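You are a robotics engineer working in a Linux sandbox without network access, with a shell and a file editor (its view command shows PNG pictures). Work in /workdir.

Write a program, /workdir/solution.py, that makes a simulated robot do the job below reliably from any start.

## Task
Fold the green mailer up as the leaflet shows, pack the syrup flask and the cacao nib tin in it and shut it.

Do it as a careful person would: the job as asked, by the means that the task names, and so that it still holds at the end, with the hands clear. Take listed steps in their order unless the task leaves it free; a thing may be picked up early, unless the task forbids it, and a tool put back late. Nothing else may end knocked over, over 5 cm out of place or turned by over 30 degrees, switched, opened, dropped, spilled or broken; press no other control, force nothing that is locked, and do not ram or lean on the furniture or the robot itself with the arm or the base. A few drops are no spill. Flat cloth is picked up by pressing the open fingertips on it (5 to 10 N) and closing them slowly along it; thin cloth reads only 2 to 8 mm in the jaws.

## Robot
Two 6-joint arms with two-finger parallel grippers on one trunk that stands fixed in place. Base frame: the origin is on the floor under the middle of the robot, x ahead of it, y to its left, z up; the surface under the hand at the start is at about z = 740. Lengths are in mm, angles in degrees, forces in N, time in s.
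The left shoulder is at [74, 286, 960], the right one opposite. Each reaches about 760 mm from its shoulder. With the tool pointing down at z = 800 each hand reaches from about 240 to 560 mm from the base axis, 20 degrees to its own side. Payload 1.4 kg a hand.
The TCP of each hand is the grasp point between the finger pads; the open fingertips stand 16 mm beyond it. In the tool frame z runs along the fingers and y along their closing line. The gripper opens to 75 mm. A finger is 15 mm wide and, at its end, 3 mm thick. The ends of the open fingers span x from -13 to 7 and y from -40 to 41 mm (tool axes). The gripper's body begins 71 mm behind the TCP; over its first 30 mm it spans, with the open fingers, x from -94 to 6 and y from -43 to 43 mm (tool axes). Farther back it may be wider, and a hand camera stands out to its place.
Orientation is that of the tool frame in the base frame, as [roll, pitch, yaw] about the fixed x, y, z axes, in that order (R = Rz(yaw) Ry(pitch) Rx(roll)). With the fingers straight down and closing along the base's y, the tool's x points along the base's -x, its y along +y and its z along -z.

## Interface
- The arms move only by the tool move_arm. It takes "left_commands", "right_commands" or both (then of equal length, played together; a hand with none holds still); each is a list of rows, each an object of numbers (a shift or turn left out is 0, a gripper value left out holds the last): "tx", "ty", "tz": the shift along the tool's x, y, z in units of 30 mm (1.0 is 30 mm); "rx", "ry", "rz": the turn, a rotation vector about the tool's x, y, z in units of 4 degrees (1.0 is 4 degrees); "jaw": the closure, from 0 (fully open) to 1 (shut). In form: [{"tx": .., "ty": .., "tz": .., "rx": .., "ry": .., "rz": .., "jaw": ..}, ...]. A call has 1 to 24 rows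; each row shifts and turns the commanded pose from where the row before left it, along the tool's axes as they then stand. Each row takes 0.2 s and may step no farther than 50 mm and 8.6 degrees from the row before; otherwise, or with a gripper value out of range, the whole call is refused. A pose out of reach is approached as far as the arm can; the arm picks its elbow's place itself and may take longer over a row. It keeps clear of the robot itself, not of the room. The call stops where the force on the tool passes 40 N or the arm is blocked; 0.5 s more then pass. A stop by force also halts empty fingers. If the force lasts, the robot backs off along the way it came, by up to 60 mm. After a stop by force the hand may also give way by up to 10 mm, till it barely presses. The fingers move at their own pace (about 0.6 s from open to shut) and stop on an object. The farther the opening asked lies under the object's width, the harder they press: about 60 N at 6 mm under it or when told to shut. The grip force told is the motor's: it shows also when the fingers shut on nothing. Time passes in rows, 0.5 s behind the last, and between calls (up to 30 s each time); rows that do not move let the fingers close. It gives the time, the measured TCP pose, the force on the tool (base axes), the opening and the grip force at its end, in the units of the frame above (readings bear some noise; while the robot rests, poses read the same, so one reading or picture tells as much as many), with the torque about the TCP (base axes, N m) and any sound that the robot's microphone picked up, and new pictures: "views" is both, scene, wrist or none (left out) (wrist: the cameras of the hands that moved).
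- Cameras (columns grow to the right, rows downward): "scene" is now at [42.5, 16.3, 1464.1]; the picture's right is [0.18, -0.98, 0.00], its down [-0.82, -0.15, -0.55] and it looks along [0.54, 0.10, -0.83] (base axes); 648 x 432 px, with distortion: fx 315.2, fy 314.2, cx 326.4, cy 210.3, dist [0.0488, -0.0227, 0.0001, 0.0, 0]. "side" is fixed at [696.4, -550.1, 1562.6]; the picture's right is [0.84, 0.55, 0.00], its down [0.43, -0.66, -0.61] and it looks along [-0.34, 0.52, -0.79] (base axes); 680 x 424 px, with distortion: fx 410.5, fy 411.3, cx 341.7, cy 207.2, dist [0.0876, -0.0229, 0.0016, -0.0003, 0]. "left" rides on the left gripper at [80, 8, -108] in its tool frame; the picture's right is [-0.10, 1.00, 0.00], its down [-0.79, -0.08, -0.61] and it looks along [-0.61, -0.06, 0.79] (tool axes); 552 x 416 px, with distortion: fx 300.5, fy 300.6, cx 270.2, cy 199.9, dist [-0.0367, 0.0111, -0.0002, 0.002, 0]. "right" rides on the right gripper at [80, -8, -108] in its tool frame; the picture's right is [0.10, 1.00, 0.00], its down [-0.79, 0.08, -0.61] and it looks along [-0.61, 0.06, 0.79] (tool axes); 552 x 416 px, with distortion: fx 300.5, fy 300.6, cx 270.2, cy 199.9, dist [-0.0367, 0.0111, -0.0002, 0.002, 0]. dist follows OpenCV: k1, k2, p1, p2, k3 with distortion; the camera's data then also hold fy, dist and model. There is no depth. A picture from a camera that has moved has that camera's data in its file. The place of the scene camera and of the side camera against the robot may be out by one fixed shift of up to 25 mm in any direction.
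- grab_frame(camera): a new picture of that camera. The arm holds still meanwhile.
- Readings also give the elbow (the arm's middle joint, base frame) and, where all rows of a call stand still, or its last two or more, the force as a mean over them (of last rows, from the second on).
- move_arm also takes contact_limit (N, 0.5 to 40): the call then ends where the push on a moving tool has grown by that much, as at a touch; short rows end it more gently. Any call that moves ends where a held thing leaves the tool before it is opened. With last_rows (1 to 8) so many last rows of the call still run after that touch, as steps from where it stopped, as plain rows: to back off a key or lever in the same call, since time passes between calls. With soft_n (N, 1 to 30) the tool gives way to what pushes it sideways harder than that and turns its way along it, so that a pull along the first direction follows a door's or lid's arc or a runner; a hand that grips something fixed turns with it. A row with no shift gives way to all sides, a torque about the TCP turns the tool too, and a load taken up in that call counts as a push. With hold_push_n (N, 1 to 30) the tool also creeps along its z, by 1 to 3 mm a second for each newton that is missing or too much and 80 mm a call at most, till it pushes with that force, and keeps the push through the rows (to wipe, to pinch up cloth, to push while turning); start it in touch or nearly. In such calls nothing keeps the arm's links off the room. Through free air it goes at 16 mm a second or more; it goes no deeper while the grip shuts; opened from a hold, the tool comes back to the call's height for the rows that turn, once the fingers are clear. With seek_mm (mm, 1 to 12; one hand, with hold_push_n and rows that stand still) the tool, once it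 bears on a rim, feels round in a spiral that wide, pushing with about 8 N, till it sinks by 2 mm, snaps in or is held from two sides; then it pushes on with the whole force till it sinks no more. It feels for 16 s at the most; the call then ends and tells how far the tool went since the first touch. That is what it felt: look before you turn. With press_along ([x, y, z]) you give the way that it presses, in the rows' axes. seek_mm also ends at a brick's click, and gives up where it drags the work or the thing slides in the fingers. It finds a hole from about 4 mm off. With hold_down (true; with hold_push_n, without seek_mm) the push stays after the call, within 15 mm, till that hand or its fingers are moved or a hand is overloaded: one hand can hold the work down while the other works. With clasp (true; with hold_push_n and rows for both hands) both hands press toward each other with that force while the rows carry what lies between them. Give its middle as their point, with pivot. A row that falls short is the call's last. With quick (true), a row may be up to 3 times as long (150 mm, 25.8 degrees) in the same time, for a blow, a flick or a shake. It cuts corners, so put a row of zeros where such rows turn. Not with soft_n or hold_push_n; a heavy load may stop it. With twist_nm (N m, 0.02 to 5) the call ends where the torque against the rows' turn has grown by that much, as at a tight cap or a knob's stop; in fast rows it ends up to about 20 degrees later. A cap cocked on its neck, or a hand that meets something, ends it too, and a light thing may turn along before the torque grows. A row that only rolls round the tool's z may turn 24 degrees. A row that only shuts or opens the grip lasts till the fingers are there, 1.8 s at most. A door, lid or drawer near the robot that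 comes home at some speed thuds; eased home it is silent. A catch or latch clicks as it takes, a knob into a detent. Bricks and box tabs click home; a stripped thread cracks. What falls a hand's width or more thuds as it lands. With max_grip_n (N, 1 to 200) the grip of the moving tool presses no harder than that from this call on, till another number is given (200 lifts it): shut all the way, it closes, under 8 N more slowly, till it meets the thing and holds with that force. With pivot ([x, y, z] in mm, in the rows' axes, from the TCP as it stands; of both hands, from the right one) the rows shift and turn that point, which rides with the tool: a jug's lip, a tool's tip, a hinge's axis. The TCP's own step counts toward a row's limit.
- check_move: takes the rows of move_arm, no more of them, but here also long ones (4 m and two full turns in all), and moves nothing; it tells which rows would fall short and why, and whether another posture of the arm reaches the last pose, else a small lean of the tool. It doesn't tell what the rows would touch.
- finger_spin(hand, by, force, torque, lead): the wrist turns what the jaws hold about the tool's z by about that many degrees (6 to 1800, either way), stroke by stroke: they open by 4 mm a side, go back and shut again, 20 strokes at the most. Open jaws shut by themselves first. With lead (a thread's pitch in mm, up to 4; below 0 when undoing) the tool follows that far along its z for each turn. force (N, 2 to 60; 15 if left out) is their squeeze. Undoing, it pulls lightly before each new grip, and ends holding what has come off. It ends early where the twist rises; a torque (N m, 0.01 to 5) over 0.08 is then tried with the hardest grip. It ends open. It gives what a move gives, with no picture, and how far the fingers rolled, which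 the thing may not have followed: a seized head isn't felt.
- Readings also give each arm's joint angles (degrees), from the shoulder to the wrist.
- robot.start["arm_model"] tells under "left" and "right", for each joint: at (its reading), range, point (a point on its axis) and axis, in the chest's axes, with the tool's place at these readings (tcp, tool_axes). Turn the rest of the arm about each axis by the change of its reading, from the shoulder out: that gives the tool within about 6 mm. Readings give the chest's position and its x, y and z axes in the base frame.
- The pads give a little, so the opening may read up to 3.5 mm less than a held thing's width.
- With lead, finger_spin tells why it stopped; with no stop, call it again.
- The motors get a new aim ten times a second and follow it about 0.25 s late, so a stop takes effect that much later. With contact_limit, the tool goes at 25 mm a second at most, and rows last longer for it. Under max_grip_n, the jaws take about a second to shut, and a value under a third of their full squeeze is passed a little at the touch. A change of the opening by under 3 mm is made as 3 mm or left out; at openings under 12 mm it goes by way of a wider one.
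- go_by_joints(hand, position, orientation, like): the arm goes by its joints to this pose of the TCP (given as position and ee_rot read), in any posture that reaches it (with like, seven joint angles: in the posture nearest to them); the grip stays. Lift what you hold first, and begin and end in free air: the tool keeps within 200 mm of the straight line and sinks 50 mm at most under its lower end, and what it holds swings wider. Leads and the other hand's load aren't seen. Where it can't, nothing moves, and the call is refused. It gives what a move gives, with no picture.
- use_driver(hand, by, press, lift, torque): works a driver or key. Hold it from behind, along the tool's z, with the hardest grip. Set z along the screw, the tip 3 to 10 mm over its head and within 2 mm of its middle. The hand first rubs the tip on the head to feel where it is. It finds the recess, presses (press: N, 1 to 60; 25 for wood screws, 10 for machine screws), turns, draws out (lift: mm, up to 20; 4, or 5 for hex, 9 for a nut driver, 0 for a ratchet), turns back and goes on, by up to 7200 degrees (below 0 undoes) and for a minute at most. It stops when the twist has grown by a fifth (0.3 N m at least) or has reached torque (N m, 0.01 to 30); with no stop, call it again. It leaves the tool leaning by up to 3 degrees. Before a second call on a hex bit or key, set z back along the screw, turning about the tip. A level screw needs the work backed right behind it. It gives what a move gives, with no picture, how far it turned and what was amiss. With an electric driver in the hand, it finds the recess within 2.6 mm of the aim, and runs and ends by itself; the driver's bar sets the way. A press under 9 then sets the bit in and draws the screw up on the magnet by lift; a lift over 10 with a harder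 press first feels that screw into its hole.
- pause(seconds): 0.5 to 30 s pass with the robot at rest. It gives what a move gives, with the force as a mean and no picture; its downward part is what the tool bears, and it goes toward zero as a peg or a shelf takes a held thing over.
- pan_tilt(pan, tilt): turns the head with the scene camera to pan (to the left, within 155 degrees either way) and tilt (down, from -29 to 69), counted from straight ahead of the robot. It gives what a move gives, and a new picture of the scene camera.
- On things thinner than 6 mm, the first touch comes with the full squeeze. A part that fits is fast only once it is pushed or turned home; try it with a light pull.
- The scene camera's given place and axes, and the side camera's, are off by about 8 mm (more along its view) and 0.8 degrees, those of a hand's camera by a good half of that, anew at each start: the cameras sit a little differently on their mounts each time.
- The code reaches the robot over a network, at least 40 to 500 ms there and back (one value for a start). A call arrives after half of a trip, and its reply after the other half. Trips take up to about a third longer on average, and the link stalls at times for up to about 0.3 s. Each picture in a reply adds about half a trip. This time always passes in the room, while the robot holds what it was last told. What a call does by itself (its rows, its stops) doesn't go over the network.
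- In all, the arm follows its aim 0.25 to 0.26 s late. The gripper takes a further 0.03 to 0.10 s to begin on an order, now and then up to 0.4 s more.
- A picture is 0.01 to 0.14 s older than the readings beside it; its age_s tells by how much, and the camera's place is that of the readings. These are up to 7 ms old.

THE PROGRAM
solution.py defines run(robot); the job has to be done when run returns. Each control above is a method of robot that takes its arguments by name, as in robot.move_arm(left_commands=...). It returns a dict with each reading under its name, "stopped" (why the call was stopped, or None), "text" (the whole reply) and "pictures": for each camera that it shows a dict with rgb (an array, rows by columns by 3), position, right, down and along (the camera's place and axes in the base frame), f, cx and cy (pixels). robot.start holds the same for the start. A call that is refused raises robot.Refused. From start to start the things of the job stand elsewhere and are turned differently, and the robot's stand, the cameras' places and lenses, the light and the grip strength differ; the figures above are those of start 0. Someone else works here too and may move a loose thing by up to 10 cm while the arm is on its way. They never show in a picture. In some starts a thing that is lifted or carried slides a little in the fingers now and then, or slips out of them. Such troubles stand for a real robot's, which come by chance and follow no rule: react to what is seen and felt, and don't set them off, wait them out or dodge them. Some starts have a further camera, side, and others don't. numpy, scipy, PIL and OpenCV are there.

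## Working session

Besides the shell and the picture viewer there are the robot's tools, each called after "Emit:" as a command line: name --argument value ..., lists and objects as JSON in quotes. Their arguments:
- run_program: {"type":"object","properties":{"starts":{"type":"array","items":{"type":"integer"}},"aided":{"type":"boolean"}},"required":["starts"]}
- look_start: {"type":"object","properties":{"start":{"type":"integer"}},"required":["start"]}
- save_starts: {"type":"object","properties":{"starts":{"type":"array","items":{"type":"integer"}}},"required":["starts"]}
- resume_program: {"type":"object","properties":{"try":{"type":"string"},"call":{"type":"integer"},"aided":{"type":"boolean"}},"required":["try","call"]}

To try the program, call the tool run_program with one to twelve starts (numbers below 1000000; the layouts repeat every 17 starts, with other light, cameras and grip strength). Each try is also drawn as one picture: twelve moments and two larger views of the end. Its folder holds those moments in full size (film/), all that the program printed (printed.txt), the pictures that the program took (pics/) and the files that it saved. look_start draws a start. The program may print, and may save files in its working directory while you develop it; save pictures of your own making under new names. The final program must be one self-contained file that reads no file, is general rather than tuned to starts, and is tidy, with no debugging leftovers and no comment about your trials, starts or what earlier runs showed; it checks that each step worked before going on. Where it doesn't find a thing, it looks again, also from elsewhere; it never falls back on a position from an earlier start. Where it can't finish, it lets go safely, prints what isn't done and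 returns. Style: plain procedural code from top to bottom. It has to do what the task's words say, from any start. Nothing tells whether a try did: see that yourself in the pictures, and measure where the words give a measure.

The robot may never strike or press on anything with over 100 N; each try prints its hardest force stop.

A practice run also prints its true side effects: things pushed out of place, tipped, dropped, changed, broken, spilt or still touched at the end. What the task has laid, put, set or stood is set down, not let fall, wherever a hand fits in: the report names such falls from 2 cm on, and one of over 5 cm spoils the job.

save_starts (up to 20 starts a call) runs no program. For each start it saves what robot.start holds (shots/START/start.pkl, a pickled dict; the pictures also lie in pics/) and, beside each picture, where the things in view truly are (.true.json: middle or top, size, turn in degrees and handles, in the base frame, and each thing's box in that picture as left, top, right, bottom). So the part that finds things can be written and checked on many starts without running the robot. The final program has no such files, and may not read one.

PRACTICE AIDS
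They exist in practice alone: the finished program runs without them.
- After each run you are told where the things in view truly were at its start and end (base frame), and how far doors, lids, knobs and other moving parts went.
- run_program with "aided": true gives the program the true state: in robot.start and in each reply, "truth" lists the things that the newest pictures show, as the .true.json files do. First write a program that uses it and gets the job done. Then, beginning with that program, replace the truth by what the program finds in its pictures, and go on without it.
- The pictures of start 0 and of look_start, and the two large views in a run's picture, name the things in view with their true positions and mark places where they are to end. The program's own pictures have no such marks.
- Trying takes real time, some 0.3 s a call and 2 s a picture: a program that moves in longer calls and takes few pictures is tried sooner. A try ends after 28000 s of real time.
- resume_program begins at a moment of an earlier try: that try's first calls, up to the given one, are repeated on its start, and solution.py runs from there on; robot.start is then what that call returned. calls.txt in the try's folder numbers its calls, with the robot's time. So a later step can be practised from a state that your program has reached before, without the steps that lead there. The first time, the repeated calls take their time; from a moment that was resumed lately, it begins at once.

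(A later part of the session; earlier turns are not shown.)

```bash
cd /workdir; awk '/== STAGE 8/{f=1} f' runs/046_start1/out.txt | cut -c1-190 | sed -n 1,66p
```

```text
== STAGE 8 close_right_wall call 121 t 292.4 real 1077
122   SURVEY close_right_wall:504 (370 2 -90) true (376 7 741 -89 0) amiss 0.00 back 44/45 front 54/54 Lfe 84/83 Lbe 84/82 Rwal 62/63 Rtop -2/-1 Rlin 2/-1 cpu 1.1 | 
123 t299 hold:322 r(41 -9 42) lag(1 -1 -2) F(0 0 1) o30 | 
124 t302 hold:323 r(37 -5 5) lag(1 1 -2) F(-1 1 19) o30 | 
125 t305 close_right_wall:506 l(-124 1 124) lag(4 -1 1) F(0 1 -1) o30 | 
126 t307 draw_wall:412 l(-76 64 101) lag(2 -2 -1) F(0 1 0) o24 | 
127 t309 draw_wall:413 l(-77 68 71) lag(3 -5 -1) F(0 -1 6) o24 | back=43
128 t311 draw_wall:414 l(-75 17 64) lag(1 9 2) F(0 -1 4) o24 | back=84 Rbe=84 Rwal=61
129 t313 draw_wall:416 l(-76 16 95) lag(1 2 3) F(1 0 0) o24 | back=65 Rbe=82
130 t314 draw_wall:412 l(-75 -48 100) lag(1 -2 0) F(-1 1 1) o24 | 
131 t316 draw_wall:413 l(-76 -41 73) lag(2 -8 -3) F(-1 0 6) o24 | front=58
132 t318 draw_wall:414 l(-75 -18 65) lag(1 -8 1) F(0 3 3) o24 | Lfe=86 front=78
133 t320 draw_wall:416 l(-77 -20 95) lag(1 2 4) F(-1 0 0) o24 | Lfe=84 front=70
134 t321 close_end_walls:427 l(-74 2 98) lag(2 -2 0) F(0 0 0) o75 | 
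135 t322 close_end_walls:428 l(-73 1 82) lag(1 -1 0) F(-1 0 2) o75 | 
136 t324 close_end_walls:429 l(-74 3 70) lag(2 -3 -2) F(0 -2 10) o75 | 
137 t325 close_end_walls:431 l(-76 4 65) lag(4 -4 1) F(-2 -1 14) o49 | back=76 front=75
138 t327 close_end_walls:432 l(-76 2 60) lag(4 -2 2) F(-1 0 18) o30 | Lfe=82 Lbe=81 back=85 front=82 Rbe=85
139   SURVEY close_right_wall:512 (368 2 -90) true (376 7 741 -89 0) amiss 0.00 back 85/85 front 83/82 cpu 0.9 | 
140 t330 unhold:329 r(55 -31 144) lag(-5 3 6) F(-1 0 0) o30 | 
141 t333 close_right_wall:520 r(216 -17 162) lag(-1 3 3) F(-1 -1 1) o30 | 
142 t335 roll_wall:494 r(236 -14 31) lag(-1 0 1) F(-1 -1 1) o20 | box=(376 7 742 -89 0)
143 t338 wrap:454 r(125 -15 50) lag(0 1 0) F(1 1 0) o58 | Rbe=89 Rwal=89
144 t339 wrap:455 r(102 -19 50) lag(-3 5 4) F(3 -2 0) o58 | box=(376 7 742 -89 1) Rlin=11 Rtop=46 Rbe=108 Rwal=92 Rfe=99
145 t340 wrap:455 r(98 -19 55) lag(-1 5 4) F(1 0 1) o58 | Rlin=9 Rtop=44 Rbe=106
146 t342 wrap:456 r(102 -25 49) lag(-4 11 6) F(1 -1 2) o58 | box=(376 7 741 -89 0) Rlin=39 Rtop=79 Rbe=96 Rfe=97
147 t345 wrap:457 r(96 -18 15) lag(0 4 -2) F(-1 0 3) o35 | Rlin=83 Rtop=74 Rbe=90 Rwal=90 Rfe=93
148 t346 wrap:458 r(97 -19 14) lag(-1 5 -1) F(0 0 1) o35 | 
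149 t347 wrap:458 r(99 -18 12) lag(-3 9 0) F(1 -1 1) o35 | 
150 t348 wrap:458 r(99 -17 12) lag(-3 12 2) F(0 -1 0) o35 | box=(376 7 742 -89 0) Rlin=85
151 t350 wrap:461 r(91 -12 13) lag(0 7 0) F(1 -1 1) o8 | box=(377 8 741 -89 0) Rlin=112 Rtop=68 Rfe=90
152 t352 lock:471 r(87 -10 11) lag(4 5 3) F(-2 2 19) o8 | 
153 t354 lock:473 r(86 -9 12) lag(5 4 1) F(-1 0 17) o9 | 
154 t356 lock:473 r(86 -9 12) lag(5 4 2) F(-1 0 17) o9 | 
155 t358 lock:473 r(86 -9 8) lag(5 4 5) F(-2 1 13) o9 | 
156 t359 lock:474 r(94 -14 8) lag(-4 6 7) F(-1 0 -1) o30 | Rlin=108 Rtop=64
157 t362 lock:475 r(150 -10 131) lag(0 0 -1) F(0 -1 0) o30 | box=(377 8 742 -89 0) Rlin=67 Rtop=42 Rwal=65
158   SURVEY lock:476 (370 3 -89) true (377 8 742 -89 0) amiss 0.00 Rwal 65/65 Rtop 40/42 Rlin 65/67 cpu 1.2 | 
159 t367 roll_wall:494 r(235 -18 32) lag(0 4 0) F(-2 0 0) o20 | Rfe=88
160 t370 wrap:454 r(124 -15 50) lag(1 1 0) F(0 1 1) o58 | Rbe=86
161 t372 wrap:455 r(97 -19 51) lag(2 5 3) F(0 3 -1) o58 | Rbe=89 Rwal=88
162 t372 wrap:455 r(99 -20 53) lag(2 6 3) F(1 0 -1) o58 | 
163 t375 wrap:456 r(102 -26 47) lag(-4 12 8) F(0 -2 1) o58 | box=(377 8 741 -89 0) Rlin=77 Rtop=49 Rwal=86
164 t377 wrap:457 r(98 -20 10) lag(-2 6 3) F(0 0 1) o35 | Rlin=98 Rtop=61 Rwal=89
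165 t378 wrap:458 r(99 -21 11) lag(-3 7 2) F(0 -1 0) o35 | box=(377 8 742 -89 0)
166 t379 wrap:458 r(100 -20 11) lag(-4 12 5) F(0 -3 0) o35 | 
167 t380 wrap:458 r(100 -17 12) lag(-4 15 6) F(0 1 -1) o35 | box=(378 8 742 -88 0)
168 t382 wrap:461 r(93 -10 13) lag(-2 8 5) F(0 0 0) o8 | Rlin=116 Rtop=64 Lbe=83 Rfe=90
169 t384 lock:471 r(88 -8 11) lag(3 7 7) F(-2 2 12) o8 | box=(378 8 741 -88 0)
170 t386 lock:473 r(88 -8 11) lag(3 6 7) F(-1 1 12) o9 | 
171 t388 lock:473 r(88 -8 11) lag(3 7 7) F(-1 1 12) o9 | 
172 t390 lock:473 r(88 -8 11) lag(3 7 7) F(-1 2 10) o9 | 
173 t392 lock:474 r(91 -12 12) lag(-1 4 3) F(0 0 -2) o30 | box=(378 8 742 -88 0) Rlin=107
174 t395 lock:475 r(150 -9 130) lag(0 -1 0) F(0 -2 0) o30 | Rlin=70 Rtop=42 Rwal=65
175   SURVEY lock:476 (371 3 -88) true (378 8 742 -88 0) amiss 0.00 Rwal 68/65 Rtop 8/42 Rlin 101/70 cpu 1.3 | 
176 t399 roll_wall:494 r(234 -18 32) lag(1 4 0) F(0 0 1) o20 | 
177 t402 wrap:454 r(122 -17 51) lag(3 3 -1) F(1 2 -2) o58 | Rbe=86
178 t404 wrap:455 r(97 -20 51) lag(2 6 3) F(1 0 -1) o58 | Rbe=89 Rwal=89
179 t405 wrap:455 r(99 -21 52) lag(2 7 4) F(0 -1 0) o58 | 
180 t407 wrap:456 r(104 -27 45) lag(-6 13 10) F(2 -2 0) o58 | box=(378 8 741 -88 0) Rlin=79 Rtop=48 Rwal=85
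181 t410 wrap:457 r(98 -21 10) lag(-2 7 3) F(0 -1 1) o35 | Rlin=100 Rtop=59 Rwal=89
182 t411 wrap:458 r(98 -21 11) lag(-2 7 2) F(-1 0 -1) o35 | box=(378 8 742 -88 0)
183 t412 wrap:458 r(100 -20 10) lag(-4 13 6) F(0 -1 0) o35 | 
184 t413 wrap:458 r(100 -14 14) lag(-4 14 5) F(0 -1 1) o35 | box=(379 7 742 -88 0)
185 t415 wrap:461 r(94 -9 14) lag(-3 8 4) F(0 0 2) o8 | box=(380 8 742 -87 0) Rlin=116 Rtop=64
186 t417 lock:471 r(87 -5 13) lag(4 4 5) F(-2 3 12) o8 | box=(380 8 741 -87 0)
```

```bash
cd /workdir; ls runs/046_start3; grep -h -i -m5 "far as" runs/046_start3/calls.txt runs/046_start*/printed.txt | cut -c1-400; sed -n 245,252p runs/046_start3/calls.txt | cut -c1-500; grep -rh -o ".\{100\}as far as the arm can.\{120\}" runs/0[0-3]*/*.txt | head -3; awk '/== STAGE 5/{f=1} /== STAGE 6/{f=0} f' runs/046_start3/out.txt | cut -c1-170 | head -50
```

```text
calls.txt
film
film.png
out.txt
pics
printed.txt
rec.pkl
s0.state
s1.state
s2.state
s3.state
s4.state
s5.state
s6.state
s7.state
s8.state
solution.py
245 544.9 s move_arm
246 545.1 s grab_frame
247 549.8 s move_arm
248 551.9 s move_arm
249 552.1 s grab_frame
250 552.5 s grab_frame
251 553.6 s move_arm
252 555.1 s move_arm
== STAGE 5 fold_ears left call 144 t 334.3 real 1191
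145   SURVEY fold_ears:358 (372 2 -89) true (372 3 741 -89 0) amiss 0.00 Lbe 0/0 Lfe 0/-1 back 56/56 front 69/69 cpu 1.0 | 
146 t341 hold:322 r(44 -9 38) lag(-2 0 2) F(2 -2 1) o30 | 
147 t344 hold:323 r(37 -5 6) lag(1 1 -3) F(0 0 23) o30 | 
148 t348 sweep_ear:348 l(-129 110 30) lag(3 -7 -3) F(-1 1 0) o0 | 
149 t351 sweep_ear:350 l(-94 40 40) lag(3 -4 0) F(-1 -2 0) o0 | Lbe=91 back=67
150 t353 sweep_ear:351 l(-66 66 33) lag(7 -9 -1) F(-2 -3 2) o0 | Lbe=150 back=39
151 t354 sweep_ear:351 l(-59 64 34) lag(6 -16 -2) F(0 1 -1) o0 | Lbe=154
152 t357 sweep_ear:352 l(-202 23 78) lag(2 -3 2) F(0 0 -1) o0 | Lbe=81 back=45
153 t360 sweep_ear:348 l(-130 -94 27) lag(4 -9 0) F(0 1 0) o0 | 
154 t363 sweep_ear:350 l(-92 -31 40) lag(0 -4 -1) F(-1 1 0) o0 | Lfe=94
155 t365 sweep_ear:351 l(-62 -56 32) lag(3 -1 -1) F(-1 1 0) o0 | Lfe=154 front=53
156 t368 sweep_ear:352 l(-202 -15 80) lag(2 -5 0) F(0 0 -1) o0 | Lfe=79
157   SURVEY fold_ears:364 (371 2 -89) true (372 3 741 -89 0) amiss 0.00 Lbe 83/81 Lfe 80/79 back 44/45 front 54/53 cpu 0.9 | 
158 t372 unhold:329 r(53 -25 145) lag(-3 -3 5) F(0 0 -1) o30 | 
159 t375 park:15 l(-341 -72 198) lag(2 -5 -3) F(1 1 0) o0 r(338 -85 187) lag(3 1 8) F(0 2 0) o30 | 
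== RESULT 5 fold_ears True | box=(372 3 741 -89 0) syrup=(421 501 751 136 0) cacao=(446 -423 750 114 0) Lbe=81 Lfe=79 Lwin=1 back=45 front=53 Rwal=1 Rfe=-1 tuck=1
```

```bash
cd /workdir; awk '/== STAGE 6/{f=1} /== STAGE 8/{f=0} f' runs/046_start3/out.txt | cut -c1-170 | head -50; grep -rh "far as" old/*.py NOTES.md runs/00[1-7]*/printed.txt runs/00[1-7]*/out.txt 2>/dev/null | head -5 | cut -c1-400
```

```text
== STAGE 6 fold_ears right call 159 t 375.3 real 1318
160   SURVEY fold_ears:358 (371 2 -89) true (372 3 741 -89 0) amiss 0.00 Rbe -2/0 Rfe -3/-1 back 44/45 front 54/53 cpu 0.7 | 
161 t380 hold:322 l(-52 0 47) lag(1 -8 -7) F(0 0 1) o30 | 
162 t382 hold:323 l(-53 3 8) lag(7 -6 -5) F(-2 -1 19) o30 | Lbe=76
163 t387 sweep_ear:348 r(127 107 30) lag(-1 -4 -3) F(0 0 0) o0 | 
164 t390 sweep_ear:350 r(91 39 40) lag(1 -1 0) F(1 1 0) o0 | Lbe=64 back=63 Rbe=98
165 t392 sweep_ear:351 r(63 66 37) lag(-4 -9 -5) F(2 0 -1) o0 | back=39 Rbe=148
166 t393 sweep_ear:351 r(60 65 36) lag(-5 -17 -4) F(1 1 0) o0 | Rbe=152
167 t396 sweep_ear:352 r(201 18 77) lag(-1 2 3) F(0 1 -2) o0 | back=45 Rbe=80
168 t399 sweep_ear:348 r(128 -99 26) lag(-2 -4 1) F(0 0 -1) o0 | 
169 t402 sweep_ear:350 r(91 -32 41) lag(1 -4 -1) F(2 1 -1) o0 | front=68 Rfe=98
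170 t404 sweep_ear:351 r(61 -58 31) lag(-2 1 0) F(1 0 0) o0 | front=53 Rfe=161
171 t407 sweep_ear:352 r(200 -18 78) lag(0 -2 2) F(-1 -2 0) o0 | Rfe=83
172   SURVEY fold_ears:364 (371 2 -89) true (372 3 741 -89 0) amiss 0.00 Rbe 82/80 Rfe 85/83 back 44/45 front 55/54 cpu 1.1 | 
173 t411 unhold:329 l(-63 -15 147) lag(-1 -4 3) F(-1 0 0) o30 | 
174 t414 park:15 l(-340 -73 198) lag(2 -4 -3) F(0 -2 -2) o30 r(342 -83 193) lag(-1 -2 2) F(0 1 0) o0 | 
== RESULT 6 fold_ears True | box=(372 3 741 -89 0) syrup=(421 501 751 136 0) cacao=(446 -423 750 114 0) Lbe=64 Lfe=78 Lwin=-1 back=45 front=54 Rwal=1 Rbe=80 Rfe=83 tuck=1
== STAGE 7 crease_right_wall call 174 t 414.3 real 1449
175   SURVEY crease_right_wall:393 (371 4 -90) true (372 3 741 -89 0) amiss 0.01 Rwal 3/1 back 43/45 front 55/54 cpu 1.0 | 
176 t419 hold:322 l(-52 4 47) lag(1 -12 -7) F(0 1 1) o30 | 
177 t422 hold:323 l(-54 3 8) lag(7 -7 -5) F(1 1 20) o30 | 
178 t424 scoop:208 r(248 -2 49) lag(-3 -3 1) F(0 0 0) o40 | 
179 t425 scoop:209 r(247 -3 1) lag(-4 -2 -1) F(0 -1 9) o40 | 
180 t428 scoop:211 r(236 -5 15) lag(-1 0 2) F(2 -1 0) o40 | Rwal=6
181 t431 scoop:213 r(247 -4 2) lag(-3 -1 0) F(1 -2 6) o40 | Rwal=3
182 t434 scoop:215 r(212 -2 4) lag(3 -3 -1) F(3 2 0) o40 | Rwal=6
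183 t435 raise_door:386 r(178 0 29) lag(-4 -5 1) F(1 -1 -1) o75 | Rwal=16 Rtop=6 Rlin=5
184 t439 raise_door:387 r(71 -6 52) lag(-10 1 3) F(5 -2 0) o75 | back=43 front=49 Rwal=116 Rbe=138 Rfe=148 Rtop=1 Rlin=1
185 t440 raise_door:387 r(67 -6 49) lag(-15 1 6) F(6 -2 2) o75 | back=40 front=46 Rwal=122 Rbe=147 Rfe=157
186 t441 raise_door:387 r(65 -6 48) lag(-19 1 7) F(6 -1 3) o75 | front=42 Rwal=124 Rbe=150 Rfe=155
187 t444 crease_right_wall:396 r(219 -6 120) lag(-1 1 4) F(-1 -1 0) o75 | back=45 front=54 Rwal=64 Rbe=84 Rfe=87 Rtop=-1 Rlin=-1
188 t447 unhold:329 l(-66 -17 149) lag(2 -2 1) F(0 0 -1) o30 | 
189 t449 park:15 l(-338 -76 198) lag(1 -2 -3) F(1 -3 -2) o30 r(345 -79 193) lag(-2 -4 2) F(-1 -2 -1) o75 | 
190   SURVEY crease_right_wall:401 (371 3 -89) true (372 3 741 -89 0) amiss 0.01 Rwal 62/64 back 43/45 front 54/54 Rfe 86/87 Rbe 85/84 cpu 0.8 | 
== RESULT 7 crease_right_wall True | box=(372 3 741 -89 0) syrup=(421 501 751 136 0) cacao=(446 -423 750 114 0) Lbe=64 Lfe=78 Lwin=-1 back=45 front=54 Rwal=64 Rbe=84 Rfe=
        if reply['stopped'] or 'as far as the arm can' in reply['text']:
   >> ['left hand out of reach, approached as far as the arm can: row 2 (row 2: joint 4 at its end (1 is at the shoulder); short by 19.0 mm and 0.0 degrees)']
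   >> ['left hand out of reach, approached as far as the arm can: row 1 (row 1: joint 4 at its end (1 is at the shoulder); short by 11.0 mm and 1.0 degrees)']
   >> ['left hand out of reach, approached as far as the arm can: row 1 (row 1: joint 4 at its end (1 is at the shoulder); short by 21.0 mm and 3.0 degrees)']
   >> ['right hand out of reach, approached as far as the arm can: row 4 (row 4: joint 4 at its end (1 is at the shoulder); short by 11.0 mm and 1.0 degrees)']
```

```bash
cd /workdir; awk '/== STAGE 3/{f=1} f' runs/046_start10/out.txt | cut -c1-200 | head -30; echo; for s in 1 3 5; do awk '/== STAGE 3/{f=1} /== STAGE 4/{f=0} f' runs/046_start$s/out.txt | grep -E "SURVEY|drag|lift_blank:2(3[5-9]|4)|RESULT|WITHDRAW" | cut -c1-200 | head -24; echo; done
```

```text
== STAGE 3 raise_end_walls call 37 t 90.8 real 269
38 t93 park:15 l(-258 -270 195) lag(-2 2 0) F(0 -2 1) o0 r(327 75 195) lag(0 -1 0) F(0 0 0) o0 | 
39   SURVEY straighten:165 (391 -20 -120) true (376 -27 741 -122 0) amiss 0.00 cpu 0.2 | 
40 t98 drag:130 l(-150 -3 103) lag(0 3 0) F(0 -1 0) o0 r(153 1 102) lag(-3 -1 1) F(2 -1 0) o0 | 
41 t99 drag:131 l(-152 0 20) lag(2 0 -2) F(0 0 1) o0 r(153 0 19) lag(-3 0 -1) F(-1 0 1) o0 | 
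42 t101 drag:132 l(-151 3 7) lag(1 -3 -4) F(0 2 7) o0 r(151 1 7) lag(-1 -1 -4) F(1 1 11) o0 | 
43 t105 drag:134 l(-127 -105 6) lag(3 -18 -3) F(-1 4 6) o0 r(137 30 6) lag(-16 20 -3) F(3 -4 10) o0 | box=(357 -11 742 -103 0)
44 t107 drag:136 l(-128 -106 113) lag(1 0 3) F(0 -3 -1) o0 r(136 27 113) lag(1 3 3) F(-1 0 -1) o0 | 
45 t110 park:15 l(-257 -268 193) lag(-2 -1 2) F(2 -1 -2) o0 r(326 73 193) lag(2 1 2) F(-1 0 -1) o0 | 
46   SURVEY straighten:165 (371 -4 -101) true (357 -11 742 -103 0) amiss 0.00 cpu 0.4 | 
47 t116 drag:130 l(-151 -1 102) lag(1 1 0) F(0 -2 0) o0 r(153 -1 103) lag(-3 1 0) F(0 -1 0) o0 | 
48 t117 drag:131 l(-149 2 19) lag(-1 -2 -1) F(0 0 1) o0 r(150 1 18) lag(0 -1 0) F(-1 0 0) o0 | 
49 t119 drag:132 l(-149 3 5) lag(-1 -3 -3) F(0 0 7) o0 r(150 3 7) lag(0 -3 -4) F(0 0 10) o0 | 
50 t121 drag:134 l(-144 -39 6) lag(-2 -15 -3) F(0 3 6) o0 r(150 12 6) lag(-8 18 -3) F(1 -4 9) o0 | box=(348 -9 742 -96 0)
51 t123 drag:136 l(-144 -41 112) lag(0 2 4) F(1 2 -1) o0 r(150 11 113) lag(0 0 3) F(0 1 -1) o0 | box=(347 -9 742 -96 0)
52 t126 park:15 l(-321 -145 193) lag(-2 -1 2) F(-1 1 -1) o0 r(343 -16 192) lag(2 1 3) F(0 0 0) o0 | 
53   SURVEY straighten:165 (362 -2 -94) true (347 -9 742 -96 0) amiss 0.00 cpu 0.3 | 
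54 t131 drag:130 l(-151 -2 103) lag(1 2 0) F(-1 -3 0) o0 r(153 -2 101) lag(-3 2 1) F(-1 0 1) o0 | 
55 t133 drag:131 l(-151 2 20) lag(1 -2 -2) F(1 2 1) o0 r(150 -1 20) lag(0 1 -2) F(1 0 1) o0 | 
56 t134 drag:132 l(-150 3 5) lag(0 -3 -2) F(0 1 9) o0 r(150 1 7) lag(0 -1 -4) F(2 1 8) o0 | box=(347 -9 741 -96 0)
57 t136 drag:134 l(-148 -10 6) lag(-2 -17 -3) F(1 5 5) o0 r(152 3 6) lag(-6 18 -3) F(1 -5 12) o0 | box=(344 -9 742 -93 0)
58 t138 drag:136 l(-148 -10 113) lag(0 0 3) F(0 0 -1) o0 r(153 4 112) lag(-1 -1 4) F(-1 -1 -1) o0 | 
59 t142 park:15 l(-336 -96 194) lag(-1 -1 1) F(0 2 1) o0 r(339 -49 193) lag(3 2 2) F(-1 0 0) o0 | 
60   SURVEY straighten:165 (358 -2 -92) true (344 -9 742 -93 0) amiss 0.00 cpu 0.3 | 
61 t147 drag:130 l(-151 -1 104) lag(1 1 -2) F(-1 -1 0) o0 r(152 -2 104) lag(-2 2 -1) F(0 0 0) o0 | 
62 t148 drag:131 l(-149 2 20) lag(-1 -2 -2) F(0 -1 1) o0 r(149 1 18) lag(1 -1 -1) F(1 -2 0) o0 | 
63 t150 drag:132 l(-150 2 5) lag(0 -2 -2) F(0 1 7) o0 r(150 1 7) lag(0 -1 -4) F(0 -1 8) o0 | box=(344 -9 741 -93 0)
64 t152 drag:134 l(-148 0 6) lag(-3 -16 -3) F(-1 3 7) o0 r(152 0 6) lag(-5 19 -3) F(1 -6 12) o0 | box=(343 -9 742 -93 0)
65 t154 drag:136 l(-149 -1 113) lag(1 1 2) F(0 0 0) o0 r(152 0 113) lag(-1 0 3) F(-1 0 0) o0 | box=(343 -9 742 -92 0)
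== RESULT 3 raise_end_walls False | box=(343 -9 742 -92 0) syrup=(408 414 751 10 0) cacao=(424 -440 750 -173 0)

39   SURVEY straighten:165 (371 26 -87) true (377 31 741 -87 0) amiss 0.00 cpu 0.2 | 
40 t94 drag:130 l(-154 -2 102) lag(4 2 1) F(-1 -1 0) o0 r(154 -3 103) lag(-4 3 0) F(1 -2 -1) o0 | 
41 t95 drag:131 l(-151 0 19) lag(1 0 -1) F(-1 -1 1) o0 r(151 0 19) lag(-1 0 -1) F(0 1 2) o0 | 
42 t97 drag:132 l(-151 1 5) lag(1 -1 -2) F(0 0 9) o0 r(150 2 5) lag(0 -2 -2) F(-1 0 7) o0 | 
43 t99 drag:134 l(-131 -10 5) lag(7 -8 -2) F(-2 4 9) o0 r(169 0 6) lag(6 -5 -3) F(-4 1 7) o0 | box=(372 15 742 -86 0)
44 t101 drag:136 l(-134 -11 112) lag(3 1 3) F(1 0 -1) o0 r(168 -3 113) lag(1 3 3) F(0 0 -2) o0 | box=(371 15 742 -86 0)
46   SURVEY straighten:165 (365 10 -86) true (371 15 742 -86 0) amiss 0.00 cpu 0.4 | 
56 t131 lift_blank:237 l(-86 -107 332) lag(1 0 6) F(1 0 -1) o75 | box=(372 14 742 -85 0)
57 t134 lift_blank:238 r(179 -50 220) lag(-2 1 3) F(1 1 0) o2 | box=(347 32 948 -94 48) Rlin=-2 Rtop=-2 back=3 Rwal=2
58 t136 lift_blank:240 l(-67 -34 256) lag(0 0 -1) F(0 0 1) o75 | 
59 t138 lift_blank:241 l(-67 -34 254) lag(0 0 1) F(0 -1 1) o2 | box=(359 32 958 -99 47) Rtop=0 back=0 Rwal=6
60 t140 lift_blank:243 r(180 -50 222) lag(-3 1 2) F(0 1 -1) o40 | box=(359 32 958 -100 48) Rwal=3
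61 t144 lift_blank:244 r(384 -111 201) lag(0 1 -1) F(1 2 1) o40 | 
74   SURVEY raise_end_walls:305 (371 2 -90) true (376 7 741 -89 0) amiss 0.00 front 68/69 back 57/56 cpu 0.7 | 
== RESULT 3 raise_end_walls True | box=(376 7 741 -89 0) syrup=(364 441 751 81 0) cacao=(373 -418 750 72 0) Rlin=-1 Lfe=-1 back=56 front=69 Lwin=1 Rwal=1 Rfe=-1 tuck=1

32   SURVEY straighten:165 (391 127 -65) true (391 127 741 -64 0) amiss 0.00 cpu 0.2 | 
33 t85 drag:130 l(-151 2 104) lag(1 -2 -2) F(0 1 0) o0 r(154 -4 98) lag(-4 4 5) F(0 -1 0) o0 | 
34 t86 drag:131 l(-150 3 20) lag(0 -3 -2) F(0 -2 1) o0 r(154 0 17) lag(-4 0 0) F(-1 0 1) o0 | 
35 t89 drag:132 l(-148 4 6) lag(-2 -4 -3) F(0 1 10) o0 r(151 3 8) lag(-1 -3 -5) F(0 -2 11) o0 | 
36 t92 drag:134 l(-50 -29 5) lag(10 -1 -3) F(-3 0 6) o0 r(235 -114 7) lag(7 -20 -4) F(-2 4 8) o0 | box=(374 33 742 -78 0)
37 t94 drag:136 l(-52 -30 113) lag(2 2 3) F(1 0 -1) o0 r(233 -118 112) lag(2 3 5) F(0 -1 0) o0 | box=(373 32 742 -78 0)
39   SURVEY straighten:165 (372 32 -78) true (373 32 742 -78 0) amiss 0.00 cpu 0.5 | 
40 t103 drag:130 l(-152 -1 104) lag(2 1 -1) F(-1 -1 1) o0 r(153 -4 101) lag(-3 4 2) F(1 -1 0) o0 | 
41 t104 drag:131 l(-150 3 21) lag(0 -3 -3) F(0 0 0) o0 r(154 -1 19) lag(-4 1 -2) F(0 0 1) o0 | 
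42 t106 drag:132 l(-150 4 6) lag(0 -4 -3) F(0 -1 9) o0 r(150 2 5) lag(0 -2 -2) F(1 1 10) o0 | box=(373 32 741 -78 0)
43 t108 drag:134 l(-131 -2 5) lag(10 1 -2) F(-4 -1 8) o0 r(168 -14 7) lag(9 -22 -4) F(-3 3 6) o0 | box=(368 16 742 -81 0)
44 t110 drag:136 l(-133 -1 112) lag(2 0 4) F(0 0 0) o0 r(167 -18 110) lag(1 4 7) F(0 0 0) o0 | 
46   SURVEY straighten:165 (366 16 -81) true (368 16 742 -81 0) amiss 0.00 cpu 0.3 | 
56 t139 lift_blank:237 l(-88 -101 336) lag(0 0 3) F(0 1 1) o75 | box=(368 16 742 -81 0)
57 t142 lift_blank:238 r(173 -71 219) lag(3 2 4) F(0 1 -1) o2 | box=(336 35 947 -93 48) back=3 Rwal=0 Rtop=-2 Rlin=-2
58 t144 lift_blank:240 l(-64 -31 258) lag(0 1 -3) F(0 -1 1) o75 | box=(336 35 948 -93 48)
59 t146 lift_blank:241 l(-64 -31 257) lag(0 2 -2) F(1 -1 0) o33 | box=(347 35 958 -97 47) back=0 front=-10 Rtop=1 Rlin=1
  WITHDRAW the left hand missed the card
68   SURVEY straighten:165 (342 10 -98) true (343 10 742 -97 0) amiss 0.00 cpu 0.4 | 
69 t167 drag:130 l(-150 2 103) lag(0 -2 -1) F(-2 -1 0) o0 r(148 -3 110) lag(2 3 -7) F(0 0 0) o0 | 
70 t169 drag:131 l(-149 8 24) lag(-1 -8 -6) F(0 -1 1) o0 r(146 -3 25) lag(4 3 -7) F(1 -1 1) o0 | 
71 t170 drag:132 l(-150 7 6) lag(0 -7 -3) F(0 0 9) o0 r(147 -6 4) lag(3 6 -2) F(-1 0 6) o0 | 
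72 t172 drag:134 l(-142 2 7) lag(3 -16 -4) F(-3 2 6) o0 r(150 41 4) lag(3 12 -1) F(1 -4 4) o0 | box=(355 5 742 -92 0)
73 t174 drag:136 l(-144 1 112) lag(3 1 4) F(0 1 -1) o0 r(145 36 118) lag(5 5 -4) F(-1 1 -1) o0 | box=(355 4 742 -92 0)

39   SURVEY straighten:165 (351 100 -118) true (353 101 741 -117 0) amiss 0.00 cpu 0.3 | 
40 t111 drag:130 l(-150 -3 104) lag(0 3 -1) F(-1 2 0) o0 r(153 1 103) lag(-3 -1 0) F(2 0 0) o0 | 
41 t112 drag:131 l(-150 -1 21) lag(0 1 -3) F(0 -2 2) o0 r(150 2 20) lag(0 -2 -2) F(3 -1 1) o0 | 
42 t114 drag:132 l(-151 0 5) lag(1 0 -2) F(0 1 10) o0 r(147 0 7) lag(3 0 -4) F(-1 0 8) o0 | 
43 t118 drag:134 l(-44 -26 6) lag(7 -10 -3) F(-4 0 6) o0 r(212 120 5) lag(3 6 -2) F(-1 -4 5) o0 | box=(350 17 741 -93 0)
44 t120 drag:136 l(-45 -30 114) lag(1 4 2) F(0 0 -1) o0 r(213 121 113) lag(-1 0 2) F(-3 2 0) o0 | box=(350 16 742 -93 0)
46   SURVEY straighten:165 (347 15 -94) true (350 16 742 -93 0) amiss 0.00 cpu 1.1 | 
47 t130 drag:130 l(-153 -1 103) lag(3 1 -1) F(0 0 0) o0 r(154 -2 102) lag(-4 2 1) F(1 1 0) o0 | 
48 t132 drag:131 l(-150 -1 20) lag(0 1 -2) F(-1 0 0) o0 r(150 2 20) lag(0 -2 -2) F(0 0 2) o0 | 
49 t134 drag:132 l(-150 2 6) lag(0 -2 -3) F(0 0 8) o0 r(149 2 6) lag(1 -2 -3) F(-1 2 8) o0 | 
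50 t136 drag:134 l(-137 -7 6) lag(3 -12 -3) F(0 2 6) o0 r(164 15 4) lag(-1 11 -2) F(-1 -3 7) o0 | box=(351 7 742 -89 0)
51 t138 drag:136 l(-140 -7 115) lag(3 0 1) F(0 0 -2) o0 r(165 11 110) lag(-1 4 4) F(0 0 -1) o0 | box=(350 7 742 -89 0)
53   SURVEY straighten:165 (347 6 -90) true (350 7 742 -89 0) amiss 0.00 cpu 0.3 | 
54 t147 drag:130 l(-152 -2 105) lag(2 2 -2) F(0 2 0) o0 r(155 -3 101) lag(-5 3 2) F(2 -2 -1) o0 | 
55 t149 drag:131 l(-150 1 21) lag(0 -1 -3) F(0 -1 2) o0 r(151 0 20) lag(-1 0 -2) F(1 1 0) o0 | 
56 t151 drag:132 l(-150 1 6) lag(0 -1 -3) F(1 1 8) o0 r(150 3 5) lag(0 -3 -2) F(-1 1 8) o0 | 
57 t153 drag:134 l(-146 0 7) lag(3 -12 -4) F(-2 5 8) o0 r(156 3 4) lag(-1 11 -1) F(-1 -4 7) o0 | box=(351 6 742 -89 0)
58 t155 drag:136 l(-149 -1 114) lag(2 0 2) F(0 -1 0) o0 r(158 2 112) lag(-2 2 3) F(-2 3 1) o0 | box=(350 5 742 -89 0)
60   SURVEY straighten:165 (347 4 -89) true (350 5 742 -89 0) amiss 0.00 cpu 0.2 | 
70 t188 lift_blank:237 l(-84 -93 336) lag(0 0 2) F(-1 1 -1) o75 | box=(350 5 742 -89 0) Rwal=10
71 t191 lift_blank:238 r(176 -22 216) lag(-2 1 4) F(1 0 -1) o2 | box=(349 29 947 -96 47) back=3 Rwal=3 Rtop=-2 Rlin=-2
72 t194 lift_blank:240 l(-70 -20 259) lag(0 1 -4) F(0 0 0) o75 | 
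73 t196 lift_blank:241 l(-71 -21 255) lag(1 2 0) F(0 1 1) o2 | box=(360 28 956 -100 47) back=0 Rwal=5 Rtop=1 Rlin=0
74 t198 lift_blank:243 r(176 -21 217) lag(-2 0 4) F(-1 0 -1) o40 | box=(359 28 956 -100 47)
```

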